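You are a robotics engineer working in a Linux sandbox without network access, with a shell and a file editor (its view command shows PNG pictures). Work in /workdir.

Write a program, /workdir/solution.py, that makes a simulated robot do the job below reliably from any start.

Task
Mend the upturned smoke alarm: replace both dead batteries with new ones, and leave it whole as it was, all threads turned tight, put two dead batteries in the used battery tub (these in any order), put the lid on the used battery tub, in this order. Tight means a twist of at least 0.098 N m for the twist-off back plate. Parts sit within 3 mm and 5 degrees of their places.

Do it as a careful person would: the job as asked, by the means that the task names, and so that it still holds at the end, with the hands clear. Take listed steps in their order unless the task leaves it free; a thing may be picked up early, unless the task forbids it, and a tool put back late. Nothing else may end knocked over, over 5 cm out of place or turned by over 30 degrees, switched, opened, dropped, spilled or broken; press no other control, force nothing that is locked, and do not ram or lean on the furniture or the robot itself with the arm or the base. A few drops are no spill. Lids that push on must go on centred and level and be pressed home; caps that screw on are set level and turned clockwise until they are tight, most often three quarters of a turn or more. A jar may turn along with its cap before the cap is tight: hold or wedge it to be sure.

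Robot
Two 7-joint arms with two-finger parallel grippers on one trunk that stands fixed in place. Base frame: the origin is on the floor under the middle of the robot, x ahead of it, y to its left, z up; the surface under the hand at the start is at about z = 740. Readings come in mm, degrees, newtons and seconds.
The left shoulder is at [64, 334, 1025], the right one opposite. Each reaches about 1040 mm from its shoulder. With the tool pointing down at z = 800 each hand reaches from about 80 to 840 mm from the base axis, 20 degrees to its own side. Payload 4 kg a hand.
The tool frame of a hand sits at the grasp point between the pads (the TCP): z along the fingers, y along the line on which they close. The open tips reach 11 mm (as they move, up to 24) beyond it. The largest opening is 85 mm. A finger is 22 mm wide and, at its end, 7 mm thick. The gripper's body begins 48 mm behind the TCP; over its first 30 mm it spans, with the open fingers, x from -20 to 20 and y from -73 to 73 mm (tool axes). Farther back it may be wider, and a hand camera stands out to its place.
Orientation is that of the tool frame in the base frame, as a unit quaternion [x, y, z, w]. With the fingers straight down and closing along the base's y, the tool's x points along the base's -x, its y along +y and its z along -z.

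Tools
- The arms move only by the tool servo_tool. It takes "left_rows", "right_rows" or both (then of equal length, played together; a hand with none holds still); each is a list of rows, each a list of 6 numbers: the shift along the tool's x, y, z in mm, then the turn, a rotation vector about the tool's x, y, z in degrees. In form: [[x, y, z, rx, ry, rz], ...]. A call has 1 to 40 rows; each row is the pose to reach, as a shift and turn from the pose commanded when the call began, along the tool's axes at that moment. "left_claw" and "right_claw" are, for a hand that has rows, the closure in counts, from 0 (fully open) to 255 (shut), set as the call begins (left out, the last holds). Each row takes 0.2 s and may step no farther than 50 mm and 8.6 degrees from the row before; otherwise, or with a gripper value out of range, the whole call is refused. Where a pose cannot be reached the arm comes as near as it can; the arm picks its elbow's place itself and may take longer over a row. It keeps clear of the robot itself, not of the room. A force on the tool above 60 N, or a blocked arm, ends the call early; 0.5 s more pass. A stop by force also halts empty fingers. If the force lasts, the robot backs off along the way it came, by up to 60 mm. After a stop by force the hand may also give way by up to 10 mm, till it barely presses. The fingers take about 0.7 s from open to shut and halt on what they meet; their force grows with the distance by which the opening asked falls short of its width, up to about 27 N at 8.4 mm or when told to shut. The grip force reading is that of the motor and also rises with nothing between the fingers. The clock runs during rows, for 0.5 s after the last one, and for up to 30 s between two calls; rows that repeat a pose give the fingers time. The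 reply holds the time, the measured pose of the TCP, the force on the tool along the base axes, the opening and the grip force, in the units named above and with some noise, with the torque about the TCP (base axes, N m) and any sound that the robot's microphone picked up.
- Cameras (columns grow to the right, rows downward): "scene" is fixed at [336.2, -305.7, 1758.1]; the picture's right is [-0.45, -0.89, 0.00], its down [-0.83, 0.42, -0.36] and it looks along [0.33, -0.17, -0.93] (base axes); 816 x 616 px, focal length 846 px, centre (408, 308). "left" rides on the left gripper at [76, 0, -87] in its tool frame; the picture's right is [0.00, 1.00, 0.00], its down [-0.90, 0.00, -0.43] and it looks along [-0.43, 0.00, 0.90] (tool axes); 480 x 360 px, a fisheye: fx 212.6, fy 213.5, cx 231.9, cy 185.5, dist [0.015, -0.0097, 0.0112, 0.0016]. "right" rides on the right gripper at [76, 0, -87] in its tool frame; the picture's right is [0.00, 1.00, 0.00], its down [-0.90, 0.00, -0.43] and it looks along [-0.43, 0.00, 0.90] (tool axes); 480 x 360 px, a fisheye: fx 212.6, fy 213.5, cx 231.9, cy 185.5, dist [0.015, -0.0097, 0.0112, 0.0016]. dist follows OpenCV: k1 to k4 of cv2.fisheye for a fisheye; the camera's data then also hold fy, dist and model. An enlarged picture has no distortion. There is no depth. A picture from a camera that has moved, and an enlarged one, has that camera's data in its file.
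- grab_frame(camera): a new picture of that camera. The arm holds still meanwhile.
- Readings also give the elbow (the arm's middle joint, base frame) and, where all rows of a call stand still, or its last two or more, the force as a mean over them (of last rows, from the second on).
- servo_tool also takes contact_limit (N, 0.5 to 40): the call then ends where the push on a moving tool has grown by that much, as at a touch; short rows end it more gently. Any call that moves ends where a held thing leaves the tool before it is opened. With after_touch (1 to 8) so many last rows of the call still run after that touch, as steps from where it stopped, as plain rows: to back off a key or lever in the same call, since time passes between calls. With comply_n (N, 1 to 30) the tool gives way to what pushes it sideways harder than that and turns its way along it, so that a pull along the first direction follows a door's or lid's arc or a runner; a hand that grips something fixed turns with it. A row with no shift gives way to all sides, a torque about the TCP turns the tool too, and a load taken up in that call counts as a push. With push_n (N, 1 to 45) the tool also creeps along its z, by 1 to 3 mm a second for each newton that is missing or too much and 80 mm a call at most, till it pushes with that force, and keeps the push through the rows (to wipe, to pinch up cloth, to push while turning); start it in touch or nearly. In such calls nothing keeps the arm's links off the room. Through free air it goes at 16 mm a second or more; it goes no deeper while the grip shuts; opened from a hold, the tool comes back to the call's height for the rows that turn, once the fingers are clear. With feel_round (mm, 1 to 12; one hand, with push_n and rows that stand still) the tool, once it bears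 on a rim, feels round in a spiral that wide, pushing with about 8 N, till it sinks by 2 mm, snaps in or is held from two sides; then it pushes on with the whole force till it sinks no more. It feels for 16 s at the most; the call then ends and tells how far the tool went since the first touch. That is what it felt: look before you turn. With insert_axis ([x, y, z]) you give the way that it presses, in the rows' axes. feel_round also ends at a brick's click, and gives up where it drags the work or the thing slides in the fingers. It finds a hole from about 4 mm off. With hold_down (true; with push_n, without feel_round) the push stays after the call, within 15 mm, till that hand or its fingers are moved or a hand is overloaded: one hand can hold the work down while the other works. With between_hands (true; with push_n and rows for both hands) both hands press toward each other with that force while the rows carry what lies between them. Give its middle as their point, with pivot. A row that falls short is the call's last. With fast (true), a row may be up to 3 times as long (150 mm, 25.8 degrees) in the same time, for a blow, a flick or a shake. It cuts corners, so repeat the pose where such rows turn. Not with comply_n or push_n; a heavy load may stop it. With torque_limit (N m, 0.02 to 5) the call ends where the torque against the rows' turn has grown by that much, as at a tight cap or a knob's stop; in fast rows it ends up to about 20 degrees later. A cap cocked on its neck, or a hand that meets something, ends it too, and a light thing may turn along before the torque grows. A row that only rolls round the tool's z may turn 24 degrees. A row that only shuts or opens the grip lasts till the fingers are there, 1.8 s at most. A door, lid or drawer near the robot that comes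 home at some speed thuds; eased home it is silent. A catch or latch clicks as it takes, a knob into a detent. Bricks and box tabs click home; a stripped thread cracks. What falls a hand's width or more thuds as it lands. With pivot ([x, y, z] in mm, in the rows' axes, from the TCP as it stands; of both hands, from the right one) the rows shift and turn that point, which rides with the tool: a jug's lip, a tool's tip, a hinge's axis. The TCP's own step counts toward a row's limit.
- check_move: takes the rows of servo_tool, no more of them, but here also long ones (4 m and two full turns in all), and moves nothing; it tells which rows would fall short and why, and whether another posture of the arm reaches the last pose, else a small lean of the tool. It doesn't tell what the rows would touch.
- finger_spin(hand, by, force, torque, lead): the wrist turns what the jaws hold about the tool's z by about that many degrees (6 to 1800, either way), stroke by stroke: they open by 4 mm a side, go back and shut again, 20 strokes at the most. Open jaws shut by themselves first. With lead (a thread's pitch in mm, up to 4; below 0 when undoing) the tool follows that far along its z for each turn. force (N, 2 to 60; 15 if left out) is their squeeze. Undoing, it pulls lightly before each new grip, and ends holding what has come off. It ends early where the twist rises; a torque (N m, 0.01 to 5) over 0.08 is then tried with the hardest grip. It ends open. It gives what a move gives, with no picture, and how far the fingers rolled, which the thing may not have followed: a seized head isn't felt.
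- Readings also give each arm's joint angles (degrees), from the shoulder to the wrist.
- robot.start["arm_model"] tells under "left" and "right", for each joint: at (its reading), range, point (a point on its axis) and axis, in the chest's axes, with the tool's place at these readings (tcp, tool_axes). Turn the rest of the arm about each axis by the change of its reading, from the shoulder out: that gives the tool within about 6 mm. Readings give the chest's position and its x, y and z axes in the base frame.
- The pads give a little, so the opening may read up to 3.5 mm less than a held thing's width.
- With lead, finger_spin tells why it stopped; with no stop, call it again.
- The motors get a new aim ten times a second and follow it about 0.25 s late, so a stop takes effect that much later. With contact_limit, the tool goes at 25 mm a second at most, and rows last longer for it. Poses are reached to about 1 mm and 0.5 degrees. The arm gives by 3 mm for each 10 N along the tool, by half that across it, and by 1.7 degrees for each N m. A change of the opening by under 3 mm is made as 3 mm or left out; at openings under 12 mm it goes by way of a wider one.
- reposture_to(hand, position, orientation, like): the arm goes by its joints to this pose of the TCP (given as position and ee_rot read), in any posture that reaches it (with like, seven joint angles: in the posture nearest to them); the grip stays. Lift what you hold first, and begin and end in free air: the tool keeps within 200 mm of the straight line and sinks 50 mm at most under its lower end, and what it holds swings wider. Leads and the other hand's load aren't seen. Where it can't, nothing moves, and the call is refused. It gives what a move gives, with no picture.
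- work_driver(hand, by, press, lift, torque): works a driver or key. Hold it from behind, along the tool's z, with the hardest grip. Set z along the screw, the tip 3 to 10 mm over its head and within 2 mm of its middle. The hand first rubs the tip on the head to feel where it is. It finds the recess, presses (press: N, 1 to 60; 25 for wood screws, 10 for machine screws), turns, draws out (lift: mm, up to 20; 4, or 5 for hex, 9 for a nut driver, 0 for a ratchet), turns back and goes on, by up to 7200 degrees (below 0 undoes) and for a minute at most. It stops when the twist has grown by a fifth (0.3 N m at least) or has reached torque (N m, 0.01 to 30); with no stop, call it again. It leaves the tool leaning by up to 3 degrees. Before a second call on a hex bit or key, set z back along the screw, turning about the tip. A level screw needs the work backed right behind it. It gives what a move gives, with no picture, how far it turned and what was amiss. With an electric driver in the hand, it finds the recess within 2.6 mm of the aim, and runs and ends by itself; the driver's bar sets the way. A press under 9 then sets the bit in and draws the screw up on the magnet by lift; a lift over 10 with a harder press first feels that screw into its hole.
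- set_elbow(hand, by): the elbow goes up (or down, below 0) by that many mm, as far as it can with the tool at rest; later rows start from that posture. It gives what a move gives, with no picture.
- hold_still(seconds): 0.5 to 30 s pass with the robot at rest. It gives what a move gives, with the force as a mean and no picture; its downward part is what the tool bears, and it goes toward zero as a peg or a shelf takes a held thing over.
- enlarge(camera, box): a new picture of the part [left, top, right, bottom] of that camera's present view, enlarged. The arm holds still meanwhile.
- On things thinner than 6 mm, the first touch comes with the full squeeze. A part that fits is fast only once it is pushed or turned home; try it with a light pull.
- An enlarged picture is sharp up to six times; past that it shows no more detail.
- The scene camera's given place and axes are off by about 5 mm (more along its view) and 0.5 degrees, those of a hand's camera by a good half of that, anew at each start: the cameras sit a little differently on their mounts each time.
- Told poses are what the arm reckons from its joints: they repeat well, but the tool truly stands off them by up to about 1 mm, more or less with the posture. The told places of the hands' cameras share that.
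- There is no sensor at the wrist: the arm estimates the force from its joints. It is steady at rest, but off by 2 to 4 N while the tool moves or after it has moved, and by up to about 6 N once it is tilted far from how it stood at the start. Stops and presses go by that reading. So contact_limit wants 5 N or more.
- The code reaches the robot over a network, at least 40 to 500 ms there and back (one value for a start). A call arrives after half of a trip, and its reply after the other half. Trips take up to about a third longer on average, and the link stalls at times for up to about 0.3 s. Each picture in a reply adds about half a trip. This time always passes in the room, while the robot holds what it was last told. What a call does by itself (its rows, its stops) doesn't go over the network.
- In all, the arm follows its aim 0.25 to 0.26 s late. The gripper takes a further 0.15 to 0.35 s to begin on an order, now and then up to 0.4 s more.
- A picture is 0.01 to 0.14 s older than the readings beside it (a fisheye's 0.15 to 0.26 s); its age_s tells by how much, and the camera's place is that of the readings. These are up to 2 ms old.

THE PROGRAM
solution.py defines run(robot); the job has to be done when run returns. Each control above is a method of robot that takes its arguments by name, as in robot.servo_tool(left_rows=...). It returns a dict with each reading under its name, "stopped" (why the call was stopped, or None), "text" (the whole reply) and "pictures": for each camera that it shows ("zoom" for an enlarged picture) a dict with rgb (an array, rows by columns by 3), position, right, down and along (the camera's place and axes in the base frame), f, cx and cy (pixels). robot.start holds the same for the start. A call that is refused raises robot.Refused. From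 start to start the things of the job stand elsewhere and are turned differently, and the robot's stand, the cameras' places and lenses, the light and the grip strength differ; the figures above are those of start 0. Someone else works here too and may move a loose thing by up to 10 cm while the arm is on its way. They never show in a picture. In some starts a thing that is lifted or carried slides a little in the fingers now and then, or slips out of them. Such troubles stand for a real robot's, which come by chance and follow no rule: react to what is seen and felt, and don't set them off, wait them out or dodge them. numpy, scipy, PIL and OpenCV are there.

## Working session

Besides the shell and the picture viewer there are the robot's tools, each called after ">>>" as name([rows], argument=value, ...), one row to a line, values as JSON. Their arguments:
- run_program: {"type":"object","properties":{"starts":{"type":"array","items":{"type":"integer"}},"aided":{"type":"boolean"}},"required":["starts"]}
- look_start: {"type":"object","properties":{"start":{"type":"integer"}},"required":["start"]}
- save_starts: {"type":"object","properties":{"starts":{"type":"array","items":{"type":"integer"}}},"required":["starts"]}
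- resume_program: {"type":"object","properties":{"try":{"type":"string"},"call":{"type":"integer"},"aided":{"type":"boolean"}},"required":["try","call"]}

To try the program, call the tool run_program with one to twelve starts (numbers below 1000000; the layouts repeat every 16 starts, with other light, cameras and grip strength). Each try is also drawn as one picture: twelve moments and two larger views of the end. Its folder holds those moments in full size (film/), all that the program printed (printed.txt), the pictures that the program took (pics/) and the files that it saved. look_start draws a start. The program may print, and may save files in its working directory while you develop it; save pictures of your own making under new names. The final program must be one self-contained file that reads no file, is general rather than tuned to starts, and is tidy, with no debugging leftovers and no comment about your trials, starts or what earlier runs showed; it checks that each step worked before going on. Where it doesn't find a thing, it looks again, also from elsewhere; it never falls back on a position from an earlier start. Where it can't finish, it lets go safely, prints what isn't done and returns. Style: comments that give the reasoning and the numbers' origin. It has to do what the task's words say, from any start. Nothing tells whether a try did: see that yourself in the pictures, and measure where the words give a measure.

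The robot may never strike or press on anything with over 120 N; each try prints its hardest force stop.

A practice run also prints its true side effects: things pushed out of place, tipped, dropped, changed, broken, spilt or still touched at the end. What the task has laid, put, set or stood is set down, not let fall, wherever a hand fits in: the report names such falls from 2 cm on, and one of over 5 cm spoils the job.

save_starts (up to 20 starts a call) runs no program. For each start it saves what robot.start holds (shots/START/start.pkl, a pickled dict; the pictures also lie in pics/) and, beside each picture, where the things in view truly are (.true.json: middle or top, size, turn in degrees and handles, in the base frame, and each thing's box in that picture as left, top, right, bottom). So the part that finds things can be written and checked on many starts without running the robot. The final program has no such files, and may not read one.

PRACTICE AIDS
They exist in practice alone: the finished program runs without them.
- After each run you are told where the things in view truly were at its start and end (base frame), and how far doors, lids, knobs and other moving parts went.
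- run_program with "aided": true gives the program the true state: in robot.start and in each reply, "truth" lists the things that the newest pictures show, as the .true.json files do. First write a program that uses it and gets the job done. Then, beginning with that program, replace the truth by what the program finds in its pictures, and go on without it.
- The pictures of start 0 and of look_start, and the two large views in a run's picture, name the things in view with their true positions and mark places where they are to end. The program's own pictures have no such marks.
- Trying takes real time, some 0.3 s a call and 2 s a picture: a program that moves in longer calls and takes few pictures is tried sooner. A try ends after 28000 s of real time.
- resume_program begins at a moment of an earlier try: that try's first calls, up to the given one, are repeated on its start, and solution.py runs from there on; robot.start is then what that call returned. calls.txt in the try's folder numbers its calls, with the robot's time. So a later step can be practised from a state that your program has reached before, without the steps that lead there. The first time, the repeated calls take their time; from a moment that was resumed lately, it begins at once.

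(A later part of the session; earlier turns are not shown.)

>>> run_program(starts=[2000,2001,2002,2003,2004,2005,2006,2007,2008,2009,2010,2011], aided=false)

```text
start 2000: the program ran to its end; ended at 454 s after 269 calls; force stops 0; side effects: none; picture: runs/043_start2000/film.png
truly, at the start (base frame, mm): fresh battery middle [664.0, -638.0, 751.0], turned -53.0 degrees; fresh battery middle [702.0, -610.0, 751.0], turned 127.0 degrees; twist-off back plate middle [700.0, -420.0, 795.0], turned -90.0 degrees; dead battery middle [715.0, -421.0, 783.0], turned -90.0 degrees; used battery tub top [693.0, -233.0, 744.0], turned 92.0 degrees; used battery tub middle [693.0, -233.0, 758.0], turned 92.0 degrees; yellow terminal plug middle [596.0, -93.0, 756.0], turned -90.0 degrees; orange terminal plug middle [596.0, -41.0, 756.0], turned -90.0 degrees; white terminal plug middle [596.0, 11.0, 756.0], turned -90.0 degrees; red fuse carrier middle [654.0, -93.0, 756.0], turned -90.0 degrees; red fuse carrier middle [654.0, -41.0, 756.0], turned -90.0 degrees; grey relay middle [654.0, 11.0, 758.0], turned -90.0 degrees; blue terminal plug middle [596.0, 63.0, 756.0], turned -90.0 degrees; grey relay middle [654.0, 63.0, 758.0], turned -90.0 degrees; brass thumb nut middle [712.0, -41.0, 753.0], turned -90.0 degrees; wing nut middle [712.0, -93.0, 755.0], turned -90.0 degrees
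truly, at the end (base frame, mm): fresh battery middle [686.0, -420.0, 783.0], turned -91.0 degrees; fresh battery middle [715.0, -420.0, 783.0], turned -90.0 degrees; twist-off back plate middle [700.0, -419.0, 795.0], turned -92.0 degrees; used battery tub top [697.0, -232.0, 744.0], turned 93.0 degrees; used battery tub middle [697.0, -232.0, 758.0], turned 93.0 degrees; green tub lid middle [697.0, -232.0, 773.0], turned -87.0 degrees; wing nut middle [712.0, -93.0, 755.0], turned -90.0 degrees; red fuse carrier middle [654.0, -93.0, 756.0], turned -90.0 degrees; upturned smoke alarm middle [700.0, -419.0, 771.0], turned -91.0 degrees; yellow terminal plug middle [596.0, -93.0, 756.0], turned -90.0 degrees; display unit middle [783.0, -67.0, 757.0], turned -90.0 degrees; brass thumb nut middle [712.0, -41.0, 753.0], turned -90.0 degrees; red fuse carrier middle [654.0, -41.0, 756.0], turned -90.0 degrees; orange terminal plug middle [596.0, -41.0, 756.0], turned -90.0 degrees; dark parts holder middle [695.0, -15.0, 748.0], turned -90.0 degrees; brass thumb nut middle [712.0, 11.0, 753.0], turned -90.0 degrees
The job is done.

start 2001: the program ran to its end; ended at 434 s after 256 calls; force stops 0; side effects: none; picture: runs/043_start2001/film.png
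truly, at the start (base frame, mm): fresh battery middle [583.0, -549.0, 751.0], turned -97.0 degrees; fresh battery middle [630.0, -555.0, 751.0], turned 83.0 degrees; twist-off back plate middle [650.0, -420.0, 795.0], turned -90.0 degrees; dead battery middle [664.0, -421.0, 783.0], turned -90.0 degrees; used battery tub top [573.0, -246.0, 744.0], turned -117.0 degrees; used battery tub middle [573.0, -246.0, 758.0], turned -117.0 degrees; orange terminal plug middle [546.0, -41.0, 756.0], turned -90.0 degrees; white terminal plug middle [546.0, 11.0, 756.0], turned -90.0 degrees; grey relay middle [604.0, 11.0, 758.0], turned -90.0 degrees; red fuse carrier middle [604.0, -41.0, 756.0], turned -90.0 degrees; yellow terminal plug middle [546.0, -93.0, 756.0], turned -90.0 degrees; blue terminal plug middle [546.0, 63.0, 756.0], turned -90.0 degrees; red fuse carrier middle [604.0, -93.0, 756.0], turned -90.0 degrees; grey relay middle [604.0, 63.0, 758.0], turned -90.0 degrees; brass thumb nut middle [662.0, -41.0, 753.0], turned -90.0 degrees; brass thumb nut middle [662.0, 11.0, 753.0], turned -90.0 degrees
truly, at the end (base frame, mm): fresh battery middle [635.0, -420.0, 783.0], turned -91.0 degrees; fresh battery middle [664.0, -421.0, 783.0], turned -91.0 degrees; twist-off back plate middle [650.0, -420.0, 795.0], turned -93.0 degrees; used battery tub top [575.0, -247.0, 744.0], turned -117.0 degrees; used battery tub middle [575.0, -247.0, 758.0], turned -117.0 degrees; green tub lid middle [575.0, -247.0, 773.0], turned -117.0 degrees; yellow terminal plug middle [546.0, -93.0, 756.0], turned -90.0 degrees; red fuse carrier middle [604.0, -93.0, 756.0], turned -90.0 degrees; upturned smoke alarm middle [650.0, -420.0, 771.0], turned -91.0 degrees; wing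 nut middle [662.0, -93.0, 755.0], turned -90.0 degrees; orange terminal plug middle [546.0, -41.0, 756.0], turned -90.0 degrees; red fuse carrier middle [604.0, -41.0, 756.0], turned -90.0 degrees; brass thumb nut middle [662.0, -41.0, 753.0], turned -90.0 degrees; display unit middle [733.0, -67.0, 757.0], turned -90.0 degrees; dark parts holder middle [645.0, -15.0, 748.0], turned -90.0 degrees; grey relay middle [604.0, 11.0, 758.0], turned -90.0 degrees
The job is done.

start 2002: the program ran to its end; ended at 522 s after 258 calls; force stops 0; side effects: none; picture: runs/043_start2002/film.png
truly, at the start (base frame, mm): fresh battery middle [641.0, -591.0, 751.0], turned -106.0 degrees; fresh battery middle [687.0, -604.0, 751.0], turned 74.0 degrees; twist-off back plate middle [750.0, -470.0, 795.0], turned -90.0 degrees; dead battery middle [765.0, -471.0, 783.0], turned -90.0 degrees; used battery tub top [622.0, -466.0, 744.0], turned 0.0 degrees; used battery tub middle [622.0, -466.0, 758.0], turned 0.0 degrees; small clear tray middle [664.0, -598.0, 746.0], turned -106.0 degrees; upturned smoke alarm middle [750.0, -470.0, 771.0], turned -90.0 degrees; white terminal plug middle [646.0, -39.0, 756.0], turned -90.0 degrees; orange terminal plug middle [646.0, -91.0, 756.0], turned -90.0 degrees; blue terminal plug middle [646.0, 13.0, 756.0], turned -90.0 degrees; yellow terminal plug middle [646.0, -143.0, 756.0], turned -90.0 degrees; grey relay middle [704.0, -39.0, 758.0], turned -90.0 degrees; red fuse carrier middle [704.0, -91.0, 756.0], turned -90.0 degrees; grey relay middle [704.0, 13.0, 758.0], turned -90.0 degrees; red fuse carrier middle [704.0, -143.0, 756.0], turned -90.0 degrees
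truly, at the end (base frame, mm): fresh battery middle [736.0, -470.0, 783.0], turned -91.0 degrees; fresh battery middle [765.0, -471.0, 783.0], turned -91.0 degrees; twist-off back plate middle [750.0, -470.0, 795.0], turned -92.0 degrees; used battery tub top [622.0, -466.0, 744.0], turned 0.0 degrees; used battery tub middle [622.0, -466.0, 758.0], turned 0.0 degrees; green tub lid middle [622.0, -466.0, 773.0], turned 0.0 degrees; upturned smoke alarm middle [750.0, -470.0, 771.0], turned -92.0 degrees; small clear tray middle [663.0, -598.0, 746.0], turned -106.0 degrees; battery leaflet middle [971.0, -465.0, 873.0], turned -90.0 degrees; yellow terminal plug middle [646.0, -143.0, 756.0], turned -90.0 degrees; red fuse carrier middle [704.0, -143.0, 756.0], turned -90.0 degrees; wing nut middle [762.0, -143.0, 755.0], turned -90.0 degrees; blue terminal plug middle [646.0, 13.0, 756.0], turned -90.0 degrees; orange terminal plug middle [646.0, -91.0, 756.0], turned -90.0 degrees; white terminal plug middle [646.0, -39.0, 756.0], turned -90.0 degrees; red fuse carrier middle [704.0, -91.0, 756.0], turned -90.0 degrees
The job is done.

start 2003: the program ran to its end; ended at 426 s after 255 calls; force stops 0; side effects: none; picture: runs/043_start2003/film.png
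truly, at the start (base frame, mm): fresh battery middle [628.0, -616.0, 751.0], turned -76.0 degrees; fresh battery middle [674.0, -604.0, 751.0], turned 104.0 degrees; twist-off back plate middle [650.0, -420.0, 795.0], turned -90.0 degrees; dead battery middle [664.0, -421.0, 783.0], turned -90.0 degrees; used battery tub top [517.0, -431.0, 744.0], turned -148.0 degrees; used battery tub middle [517.0, -431.0, 758.0], turned -148.0 degrees; orange terminal plug middle [546.0, -41.0, 756.0], turned -90.0 degrees; white terminal plug middle [546.0, 11.0, 756.0], turned -90.0 degrees; yellow terminal plug middle [546.0, -93.0, 756.0], turned -90.0 degrees; blue terminal plug middle [546.0, 63.0, 756.0], turned -90.0 degrees; upturned smoke alarm middle [650.0, -420.0, 771.0], turned -90.0 degrees; grey relay middle [604.0, 11.0, 758.0], turned -90.0 degrees; red fuse carrier middle [604.0, -41.0, 756.0], turned -90.0 degrees; grey relay middle [604.0, 63.0, 758.0], turned -90.0 degrees; red fuse carrier middle [604.0, -93.0, 756.0], turned -90.0 degrees; small clear tray middle [651.0, -610.0, 746.0], turned -76.0 degrees
truly, at the end (base frame, mm): fresh battery middle [635.0, -420.0, 783.0], turned -91.0 degrees; fresh battery middle [664.0, -421.0, 783.0], turned -91.0 degrees; twist-off back plate middle [650.0, -420.0, 795.0], turned -92.0 degrees; used battery tub top [517.0, -430.0, 744.0], turned -149.0 degrees; used battery tub middle [517.0, -430.0, 758.0], turned -149.0 degrees; green tub lid middle [517.0, -430.0, 773.0], turned 31.0 degrees; upturned smoke alarm middle [650.0, -420.0, 771.0], turned -92.0 degrees; small clear tray middle [650.0, -610.0, 746.0], turned -76.0 degrees; blue terminal plug middle [546.0, 63.0, 756.0], turned -90.0 degrees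; white terminal plug middle [546.0, 11.0, 756.0], turned -90.0 degrees; orange terminal plug middle [546.0, -41.0, 756.0], turned -90.0 degrees; grey relay middle [604.0, 63.0, 758.0], turned -90.0 degrees; grey relay middle [604.0, 11.0, 758.0], turned -90.0 degrees; battery leaflet middle [881.0, -382.0, 873.0], turned -93.0 degrees; yellow terminal plug middle [546.0, -93.0, 756.0], turned -90.0 degrees; red fuse carrier middle [604.0, -93.0, 756.0], turned -90.0 degrees
The job is done.

start 2004: the program ran to its end; ended at 503 s after 255 calls; force stops 0; side effects: none; picture: runs/043_start2004/film.png
truly, at the start (base frame, mm): fresh battery middle [674.0, -583.0, 751.0], turned -88.0 degrees; fresh battery middle [722.0, -582.0, 751.0], turned 92.0 degrees; twist-off back plate middle [650.0, -420.0, 795.0], turned -90.0 degrees; used battery tub top [554.0, -219.0, 744.0], turned 0.0 degrees; used battery tub middle [554.0, -219.0, 758.0], turned 0.0 degrees; upturned smoke alarm middle [650.0, -420.0, 771.0], turned -90.0 degrees; orange terminal plug middle [546.0, -41.0, 756.0], turned -90.0 degrees; white terminal plug middle [546.0, 11.0, 756.0], turned -90.0 degrees; yellow terminal plug middle [546.0, -93.0, 756.0], turned -90.0 degrees; blue terminal plug middle [546.0, 63.0, 756.0], turned -90.0 degrees; small clear tray middle [698.0, -582.0, 746.0], turned -88.0 degrees; red fuse carrier middle [604.0, -41.0, 756.0], turned -90.0 degrees; grey relay middle [604.0, 11.0, 758.0], turned -90.0 degrees; red fuse carrier middle [604.0, -93.0, 756.0], turned -90.0 degrees; grey relay middle [604.0, 63.0, 758.0], turned -90.0 degrees; dark parts holder middle [645.0, -15.0, 748.0], turned -90.0 degrees
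truly, at the end (base frame, mm): fresh battery middle [664.0, -421.0, 783.0], turned -92.0 degrees; fresh battery middle [635.0, -420.0, 783.0], turned -91.0 degrees; twist-off back plate middle [650.0, -420.0, 795.0], turned -93.0 degrees; used battery tub top [554.0, -219.0, 744.0], turned 1.0 degrees; used battery tub middle [554.0, -219.0, 758.0], turned 1.0 degrees; green tub lid middle [554.0, -219.0, 773.0], turned 1.0 degrees; yellow terminal plug middle [546.0, -93.0, 756.0], turned -90.0 degrees; red fuse carrier middle [604.0, -93.0, 756.0], turned -90.0 degrees; wing nut middle [662.0, -93.0, 755.0], turned -90.0 degrees; orange terminal plug middle [546.0, -41.0, 756.0], turned -90.0 degrees; red fuse carrier middle [604.0, -41.0, 756.0], turned -90.0 degrees; upturned smoke alarm middle [650.0, -420.0, 771.0], turned -92.0 degrees; brass thumb nut middle [662.0, -41.0, 753.0], turned -90.0 degrees; white terminal plug middle [546.0, 11.0, 756.0], turned -90.0 degrees; display unit middle [733.0, -67.0, 757.0], turned -90.0 degrees; dark parts holder middle [645.0, -15.0, 748.0], turned -90.0 degrees
The job is done.

start 2005: the program ran to its end; ended at 522 s after 257 calls; force stops 0; side effects: none; picture: runs/043_start2005/film.png
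truly, at the start (base frame, mm): fresh battery middle [633.0, -647.0, 751.0], turned -52.0 degrees; fresh battery middle [671.0, -618.0, 751.0], turned 128.0 degrees; twist-off back plate middle [650.0, -420.0, 795.0], turned -90.0 degrees; dead battery middle [664.0, -421.0, 783.0], turned -90.0 degrees; used battery tub top [408.0, -268.0, 744.0], turned -151.0 degrees; used battery tub middle [408.0, -268.0, 758.0], turned -151.0 degrees; orange terminal plug middle [546.0, -41.0, 756.0], turned -90.0 degrees; white terminal plug middle [546.0, 11.0, 756.0], turned -90.0 degrees; yellow terminal plug middle [546.0, -93.0, 756.0], turned -90.0 degrees; red fuse carrier middle [604.0, -41.0, 756.0], turned -90.0 degrees; grey relay middle [604.0, 11.0, 758.0], turned -90.0 degrees; red fuse carrier middle [604.0, -93.0, 756.0], turned -90.0 degrees; blue terminal plug middle [546.0, 63.0, 756.0], turned -90.0 degrees; grey relay middle [604.0, 63.0, 758.0], turned -90.0 degrees; brass thumb nut middle [662.0, -41.0, 753.0], turned -90.0 degrees; brass thumb nut middle [662.0, 11.0, 753.0], turned -90.0 degrees
truly, at the end (base frame, mm): fresh battery middle [635.0, -420.0, 783.0], turned -91.0 degrees; fresh battery middle [664.0, -421.0, 783.0], turned -91.0 degrees; twist-off back plate middle [650.0, -420.0, 795.0], turned -93.0 degrees; used battery tub top [408.0, -267.0, 744.0], turned -151.0 degrees; used battery tub middle [408.0, -267.0, 758.0], turned -151.0 degrees; green tub lid middle [408.0, -267.0, 773.0], turned 29.0 degrees; yellow terminal plug middle [546.0, -93.0, 756.0], turned -90.0 degrees; red fuse carrier middle [604.0, -93.0, 756.0], turned -90.0 degrees; orange terminal plug middle [546.0, -41.0, 756.0], turned -90.0 degrees; upturned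 smoke alarm middle [650.0, -420.0, 771.0], turned -92.0 degrees; blue terminal plug middle [546.0, 63.0, 756.0], turned -90.0 degrees; white terminal plug middle [546.0, 11.0, 756.0], turned -90.0 degrees; red fuse carrier middle [604.0, -41.0, 756.0], turned -90.0 degrees; wing nut middle [662.0, -93.0, 755.0], turned -90.0 degrees; grey relay middle [604.0, 63.0, 758.0], turned -90.0 degrees; grey relay middle [604.0, 11.0, 758.0], turned -90.0 degrees
The job is done.

start 2006: the program ran to its end; ended at 524 s after 262 calls; force stops 0; side effects: none; picture: runs/043_start2006/film.png
truly, at the start (base frame, mm): fresh battery middle [736.0, -563.0, 751.0], turned -85.0 degrees; fresh battery middle [784.0, -559.0, 751.0], turned 95.0 degrees; twist-off back plate middle [700.0, -420.0, 795.0], turned -90.0 degrees; dead battery middle [685.0, -421.0, 783.0], turned -90.0 degrees; dead battery middle [714.0, -421.0, 783.0], turned -90.0 degrees; used battery tub top [618.0, -231.0, 744.0], turned 24.0 degrees; used battery tub middle [618.0, -231.0, 758.0], turned 24.0 degrees; white terminal plug middle [596.0, 11.0, 756.0], turned -90.0 degrees; orange terminal plug middle [596.0, -41.0, 756.0], turned -90.0 degrees; blue terminal plug middle [596.0, 63.0, 756.0], turned -90.0 degrees; yellow terminal plug middle [596.0, -93.0, 756.0], turned -90.0 degrees; grey relay middle [654.0, 11.0, 758.0], turned -90.0 degrees; red fuse carrier middle [654.0, -41.0, 756.0], turned -90.0 degrees; grey relay middle [654.0, 63.0, 758.0], turned -90.0 degrees; red fuse carrier middle [654.0, -93.0, 756.0], turned -90.0 degrees; brass thumb nut middle [712.0, 11.0, 753.0], turned -90.0 degrees
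truly, at the end (base frame, mm): fresh battery middle [685.0, -420.0, 783.0], turned -92.0 degrees; fresh battery middle [714.0, -421.0, 783.0], turned -92.0 degrees; twist-off back plate middle [700.0, -420.0, 795.0], turned -93.0 degrees; dead battery middle [613.0, -217.0, 751.0], turned 26.0 degrees; used battery tub top [618.0, -230.0, 744.0], turned 24.0 degrees; used battery tub middle [618.0, -230.0, 758.0], turned 24.0 degrees; green tub lid middle [618.0, -230.0, 773.0], turned 24.0 degrees; yellow terminal plug middle [596.0, -93.0, 756.0], turned -90.0 degrees; red fuse carrier middle [654.0, -93.0, 756.0], turned -90.0 degrees; wing nut middle [712.0, -93.0, 755.0], turned -90.0 degrees; orange terminal plug middle [596.0, -41.0, 756.0], turned -90.0 degrees; upturned smoke alarm middle [700.0, -420.0, 771.0], turned -92.0 degrees; red fuse carrier middle [654.0, -41.0, 756.0], turned -90.0 degrees; brass thumb nut middle [712.0, -41.0, 753.0], turned -90.0 degrees; display unit middle [783.0, -67.0, 757.0], turned -90.0 degrees; dark parts holder middle [695.0, -15.0, 748.0], turned -90.0 degrees
The job is done.

start 2007: the program ran to its end; ended at 458 s after 260 calls; force stops 0; side effects: none; picture: runs/043_start2007/film.png
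truly, at the start (base frame, mm): fresh battery middle [659.0, -625.0, 751.0], turned -92.0 degrees; fresh battery middle [707.0, -627.0, 751.0], turned 88.0 degrees; twist-off back plate middle [650.0, -420.0, 795.0], turned -90.0 degrees; dead battery middle [664.0, -421.0, 783.0], turned -90.0 degrees; used battery tub top [547.0, -574.0, 744.0], turned 89.0 degrees; used battery tub middle [547.0, -574.0, 758.0], turned 89.0 degrees; yellow terminal plug middle [546.0, -93.0, 756.0], turned -90.0 degrees; orange terminal plug middle [546.0, -41.0, 756.0], turned -90.0 degrees; white terminal plug middle [546.0, 11.0, 756.0], turned -90.0 degrees; red fuse carrier middle [604.0, -93.0, 756.0], turned -90.0 degrees; red fuse carrier middle [604.0, -41.0, 756.0], turned -90.0 degrees; blue terminal plug middle [546.0, 63.0, 756.0], turned -90.0 degrees; grey relay middle [604.0, 11.0, 758.0], turned -90.0 degrees; grey relay middle [604.0, 63.0, 758.0], turned -90.0 degrees; wing nut middle [662.0, -93.0, 755.0], turned -90.0 degrees; brass thumb nut middle [662.0, -41.0, 753.0], turned -90.0 degrees
truly, at the end (base frame, mm): fresh battery middle [635.0, -420.0, 783.0], turned -92.0 degrees; fresh battery middle [664.0, -421.0, 783.0], turned -92.0 degrees; twist-off back plate middle [650.0, -420.0, 795.0], turned -92.0 degrees; used battery tub top [548.0, -575.0, 744.0], turned 89.0 degrees; used battery tub middle [548.0, -575.0, 758.0], turned 89.0 degrees; green tub lid middle [548.0, -575.0, 773.0], turned -91.0 degrees; small clear tray middle [682.0, -626.0, 746.0], turned -92.0 degrees; upturned smoke alarm middle [650.0, -420.0, 771.0], turned -91.0 degrees; blue terminal plug middle [546.0, 63.0, 756.0], turned -90.0 degrees; white terminal plug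 middle [546.0, 11.0, 756.0], turned -90.0 degrees; orange terminal plug middle [546.0, -41.0, 756.0], turned -90.0 degrees; battery leaflet middle [882.0, -454.0, 873.0], turned -93.0 degrees; grey relay middle [604.0, 63.0, 758.0], turned -90.0 degrees; grey relay middle [604.0, 11.0, 758.0], turned -90.0 degrees; yellow terminal plug middle [546.0, -93.0, 756.0], turned -90.0 degrees; red fuse carrier middle [604.0, -41.0, 756.0], turned -90.0 degrees
While trying to take the back plate off: it slipped out of the fingers
The job is done.

start 2008: the program ran to its end; ended at 435 s after 260 calls; force stops 0; side effects: none; picture: runs/043_start2008/film.png
truly, at the start (base frame, mm): fresh battery middle [528.0, -602.0, 751.0], turned -100.0 degrees; fresh battery middle [575.0, -610.0, 751.0], turned 80.0 degrees; twist-off back plate middle [650.0, -420.0, 795.0], turned -90.0 degrees; dead battery middle [665.0, -421.0, 783.0], turned -90.0 degrees; used battery tub top [538.0, -234.0, 744.0], turned 165.0 degrees; used battery tub middle [538.0, -234.0, 758.0], turned 165.0 degrees; small clear tray middle [551.0, -606.0, 746.0], turned -100.0 degrees; upturned smoke alarm middle [650.0, -420.0, 771.0], turned -90.0 degrees; orange terminal plug middle [546.0, -41.0, 756.0], turned -90.0 degrees; white terminal plug middle [546.0, 11.0, 756.0], turned -90.0 degrees; yellow terminal plug middle [546.0, -93.0, 756.0], turned -90.0 degrees; blue terminal plug middle [546.0, 63.0, 756.0], turned -90.0 degrees; red fuse carrier middle [604.0, -41.0, 756.0], turned -90.0 degrees; grey relay middle [604.0, 11.0, 758.0], turned -90.0 degrees; red fuse carrier middle [604.0, -93.0, 756.0], turned -90.0 degrees; grey relay middle [604.0, 63.0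, 758.0], turned -90.0 degrees
truly, at the end (base frame, mm): fresh battery middle [665.0, -421.0, 783.0], turned -92.0 degrees; fresh battery middle [636.0, -420.0, 783.0], turned -92.0 degrees; twist-off back plate middle [650.0, -420.0, 795.0], turned -92.0 degrees; used battery tub top [538.0, -236.0, 744.0], turned 165.0 degrees; used battery tub middle [538.0, -236.0, 758.0], turned 165.0 degrees; green tub lid middle [538.0, -236.0, 773.0], turned -15.0 degrees; yellow terminal plug middle [546.0, -93.0, 756.0], turned -90.0 degrees; red fuse carrier middle [604.0, -93.0, 756.0], turned -90.0 degrees; wing nut middle [662.0, -93.0, 755.0], turned -90.0 degrees; orange terminal plug middle [546.0, -41.0, 756.0], turned -90.0 degrees; upturned smoke alarm middle [650.0, -420.0, 771.0], turned -91.0 degrees; red fuse carrier middle [604.0, -41.0, 756.0], turned -90.0 degrees; brass thumb nut middle [662.0, -41.0, 753.0], turned -90.0 degrees; white terminal plug middle [546.0, 11.0, 756.0], turned -90.0 degrees; grey relay middle [604.0, 11.0, 758.0], turned -90.0 degrees; dark parts holder middle [645.0, -15.0, 748.0], turned -90.0 degrees
The job is done.

start 2009: the program ran to its end; ended at 449 s after 261 calls; force stops 0; side effects: none; picture: runs/043_start2009/film.png
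truly, at the start (base frame, mm): fresh battery middle [601.0, -552.0, 751.0], turned -121.0 degrees; fresh battery middle [642.0, -576.0, 751.0], turned 59.0 degrees; twist-off back plate middle [650.0, -420.0, 795.0], turned -90.0 degrees; dead battery middle [664.0, -421.0, 783.0], turned -90.0 degrees; used battery tub top [587.0, -230.0, 744.0], turned -168.0 degrees; used battery tub middle [587.0, -230.0, 758.0], turned -168.0 degrees; small clear tray middle [621.0, -564.0, 746.0], turned -121.0 degrees; orange terminal plug middle [546.0, -41.0, 756.0], turned -90.0 degrees; yellow terminal plug middle [546.0, -93.0, 756.0], turned -90.0 degrees; white terminal plug middle [546.0, 11.0, 756.0], turned -90.0 degrees; red fuse carrier middle [604.0, -41.0, 756.0], turned -90.0 degrees; red fuse carrier middle [604.0, -93.0, 756.0], turned -90.0 degrees; blue terminal plug middle [546.0, 63.0, 756.0], turned -90.0 degrees; grey relay middle [604.0, 11.0, 758.0], turned -90.0 degrees; upturned smoke alarm middle [650.0, -420.0, 771.0], turned -90.0 degrees; grey relay middle [604.0, 63.0, 758.0], turned -90.0 degrees
truly, at the end (base frame, mm): fresh battery middle [635.0, -420.0, 783.0], turned -92.0 degrees; fresh battery middle [664.0, -421.0, 783.0], turned -92.0 degrees; twist-off back plate middle [650.0, -420.0, 795.0], turned -93.0 degrees; used battery tub top [587.0, -229.0, 744.0], turned -167.0 degrees; used battery tub middle [587.0, -229.0, 758.0], turned -167.0 degrees; green tub lid middle [587.0, -229.0, 773.0], turned 13.0 degrees; red fuse carrier middle [604.0, -93.0, 756.0], turned -90.0 degrees; yellow terminal plug middle [546.0, -93.0, 756.0], turned -90.0 degrees; wing nut middle [662.0, -93.0, 755.0], turned -90.0 degrees; upturned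 smoke alarm middle [650.0, -420.0, 771.0], turned -92.0 degrees; red fuse carrier middle [604.0, -41.0, 756.0], turned -90.0 degrees; orange terminal plug middle [546.0, -41.0, 756.0], turned -90.0 degrees; brass thumb nut middle [662.0, -41.0, 753.0], turned -90.0 degrees; display unit middle [733.0, -67.0, 757.0], turned -90.0 degrees; dark parts holder middle [645.0, -15.0, 748.0], turned -90.0 degrees; grey relay middle [604.0, 11.0, 758.0], turned -90.0 degrees
The job is done.

start 2010: the program ran to its end; ended at 466 s after 259 calls; force stops 0; side effects: none; picture: runs/043_start2010/film.png
truly, at the start (base frame, mm): fresh battery middle [629.0, -619.0, 751.0], turned -70.0 degrees; fresh battery middle [674.0, -602.0, 751.0], turned 110.0 degrees; twist-off back plate middle [650.0, -470.0, 795.0], turned -90.0 degrees; dead battery middle [664.0, -471.0, 783.0], turned -90.0 degrees; used battery tub top [521.0, -656.0, 744.0], turned -81.0 degrees; used battery tub middle [521.0, -656.0, 758.0], turned -81.0 degrees; upturned smoke alarm middle [650.0, -470.0, 771.0], turned -90.0 degrees; orange terminal plug middle [546.0, -91.0, 756.0], turned -90.0 degrees; small clear tray middle [652.0, -611.0, 746.0], turned -70.0 degrees; white terminal plug middle [546.0, -39.0, 756.0], turned -90.0 degrees; yellow terminal plug middle [546.0, -143.0, 756.0], turned -90.0 degrees; blue terminal plug middle [546.0, 13.0, 756.0], turned -90.0 degrees; red fuse carrier middle [604.0, -91.0, 756.0], turned -90.0 degrees; grey relay middle [604.0, -39.0, 758.0], turned -90.0 degrees; red fuse carrier middle [604.0, -143.0, 756.0], turned -90.0 degrees; grey relay middle [604.0, 13.0, 758.0], turned -90.0 degrees
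truly, at the end (base frame, mm): fresh battery middle [635.0, -470.0, 783.0], turned -91.0 degrees; fresh battery middle [664.0, -471.0, 783.0], turned -91.0 degrees; twist-off back plate middle [650.0, -470.0, 795.0], turned -91.0 degrees; used battery tub top [521.0, -658.0, 744.0], turned -80.0 degrees; used battery tub middle [521.0, -658.0, 758.0], turned -80.0 degrees; green tub lid middle [521.0, -658.0, 773.0], turned -80.0 degrees; small clear tray middle [652.0, -611.0, 746.0], turned -70.0 degrees; upturned smoke alarm middle [650.0, -470.0, 771.0], turned -92.0 degrees; blue terminal plug middle [546.0, 13.0, 756.0], turned -90.0 degrees; white terminal plug middle [546.0, -39.0, 756.0], turned -90.0 degrees; grey relay middle [604.0, 13.0, 758.0], turned -90.0 degrees; orange terminal plug middle [546.0, -91.0, 756.0], turned -90.0 degrees; grey relay middle [604.0, -39.0, 758.0], turned -90.0 degrees; battery leaflet middle [884.0, -497.0, 873.0], turned -84.0 degrees; yellow terminal plug middle [546.0, -143.0, 756.0], turned -90.0 degrees; red fuse carrier middle [604.0, -91.0, 756.0], turned -90.0 degrees
The job is done.

start 2011: the program ran to its end; ended at 446 s after 257 calls; force stops 0; side effects: none; picture: runs/043_start2011/film.png
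truly, at the start (base frame, mm): fresh battery middle [637.0, -639.0, 751.0], turned -61.0 degrees; fresh battery middle [679.0, -616.0, 751.0], turned 119.0 degrees; twist-off back plate middle [650.0, -420.0, 795.0], turned -90.0 degrees; dead battery middle [665.0, -421.0, 783.0], turned -90.0 degrees; used battery tub top [389.0, -260.0, 744.0], turned -139.0 degrees; used battery tub middle [389.0, -260.0, 758.0], turned -139.0 degrees; orange terminal plug middle [546.0, -41.0, 756.0], turned -90.0 degrees; white terminal plug middle [546.0, 11.0, 756.0], turned -90.0 degrees; grey relay middle [604.0, 11.0, 758.0], turned -90.0 degrees; red fuse carrier middle [604.0, -41.0, 756.0], turned -90.0 degrees; upturned smoke alarm middle [650.0, -420.0, 771.0], turned -90.0 degrees; yellow terminal plug middle [546.0, -93.0, 756.0], turned -90.0 degrees; blue terminal plug middle [546.0, 63.0, 756.0], turned -90.0 degrees; grey relay middle [604.0, 63.0, 758.0], turned -90.0 degrees; red fuse carrier middle [604.0, -93.0, 756.0], turned -90.0 degrees; brass thumb nut middle [662.0, -41.0, 753.0], turned -90.0 degrees
truly, at the end (base frame, mm): fresh battery middle [636.0, -420.0, 783.0], turned -91.0 degrees; fresh battery middle [665.0, -421.0, 783.0], turned -91.0 degrees; twist-off back plate middle [650.0, -420.0, 795.0], turned -92.0 degrees; dead battery middle [379.0, -246.0, 751.0], turned 42.0 degrees; used battery tub top [389.0, -258.0, 744.0], turned -139.0 degrees; used battery tub middle [389.0, -258.0, 758.0], turned -139.0 degrees; green tub lid middle [389.0, -258.0, 773.0], turned 41.0 degrees; yellow terminal plug middle [546.0, -93.0, 756.0], turned -90.0 degrees; orange terminal plug middle [546.0, -41.0, 756.0], turned -90.0 degrees;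 red fuse carrier middle [604.0, -93.0, 756.0], turned -90.0 degrees; blue terminal plug middle [546.0, 63.0, 756.0], turned -90.0 degrees; white terminal plug middle [546.0, 11.0, 756.0], turned -90.0 degrees; upturned smoke alarm middle [650.0, -420.0, 771.0], turned -91.0 degrees; red fuse carrier middle [604.0, -41.0, 756.0], turned -90.0 degrees; wing nut middle [662.0, -93.0, 755.0], turned -90.0 degrees; grey relay middle [604.0, 63.0, 758.0], turned -90.0 degrees
The job is done.
```

```bash
cd /workdir; md5sum solution.py final_candidate_1.py; wc -l solution.py; ls runs | tail -20; sed -n 1,80p solution.py
```

```text
1686591d3a7daa48481beb244624b14c  solution.py
1686591d3a7daa48481beb244624b14c  final_candidate_1.py
1312 solution.py
042_start125
042_start126
042_start127
042_start128
042_start129
042_start130
042_start131
042_start132
043_start2000
043_start2001
043_start2002
043_start2003
043_start2004
043_start2005
043_start2006
043_start2007
043_start2008
043_start2009
043_start2010
043_start2011
"""Mends the upturned smoke alarm and shuts its dead batteries into the used battery tub.

The right hand does the work and its camera does all the seeing; the left hand only holds the
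alarm down while a cell is pulled. Each thing is found afresh just before it is handled, and
each step is checked and, if need be, tried again from whatever state the things are in.
"""
from collections import namedtuple

import cv2
import numpy as np
from scipy.ndimage import gaussian_filter1d
from scipy.optimize import least_squares
from scipy.spatial.transform import Rotation


class Trouble(Exception):
    """A step went otherwise than planned; it can be looked at afresh and tried again."""


# ---------------------------------------------------------------------------- geometry

UP = np.array([0.0, 0.0, 1.0])


def turn(vector):
    """Rotation matrix of a rotation vector in degrees."""
    return Rotation.from_rotvec(vector, degrees=True).as_matrix()


def turn_vector(matrix):
    return Rotation.from_matrix(matrix).as_rotvec(degrees=True)


def unit(vector):
    return vector / np.linalg.norm(vector, axis=-1, keepdims=True)


def wrap(angle, period=360.0):
    return (angle + period / 2) % period - period / 2


def bearing(vector):
    return float(np.degrees(np.arctan2(vector[1], vector[0])))


class Pose:
    """A place p and axes R (columns), in the base frame unless said otherwise."""

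    def __init__(self, p, R=np.eye(3)):
        self.p, self.R = np.array(p, float), np.array(R, float)

    def __mul__(self, other):
        return Pose(self.at(other.p), self.R @ other.R)

    def inverse(self):
        return Pose(-self.p @ self.R, self.R.T)

    def at(self, points):
        return np.asarray(points, float) @ self.R.T + self.p

    def moved(self, shift=(0, 0, 0), twist=(0, 0, 0)):
        """Shifted along and turned about the base's axes."""
        return Pose(self.p + shift, turn(twist) @ self.R)

    def raised(self, by):
        """Shifted along its own z."""
        return self * Pose(by * UP)

    def spun(self, by):
        """Turned about its own z."""
        return self * flat([0, 0, 0], by)

    def at_place(self, p):
        return Pose(p, self.R)

    def at_height(self, z):
        return Pose([self.p[0], self.p[1], z], self.R)

    @property
    def yaw(self):
```

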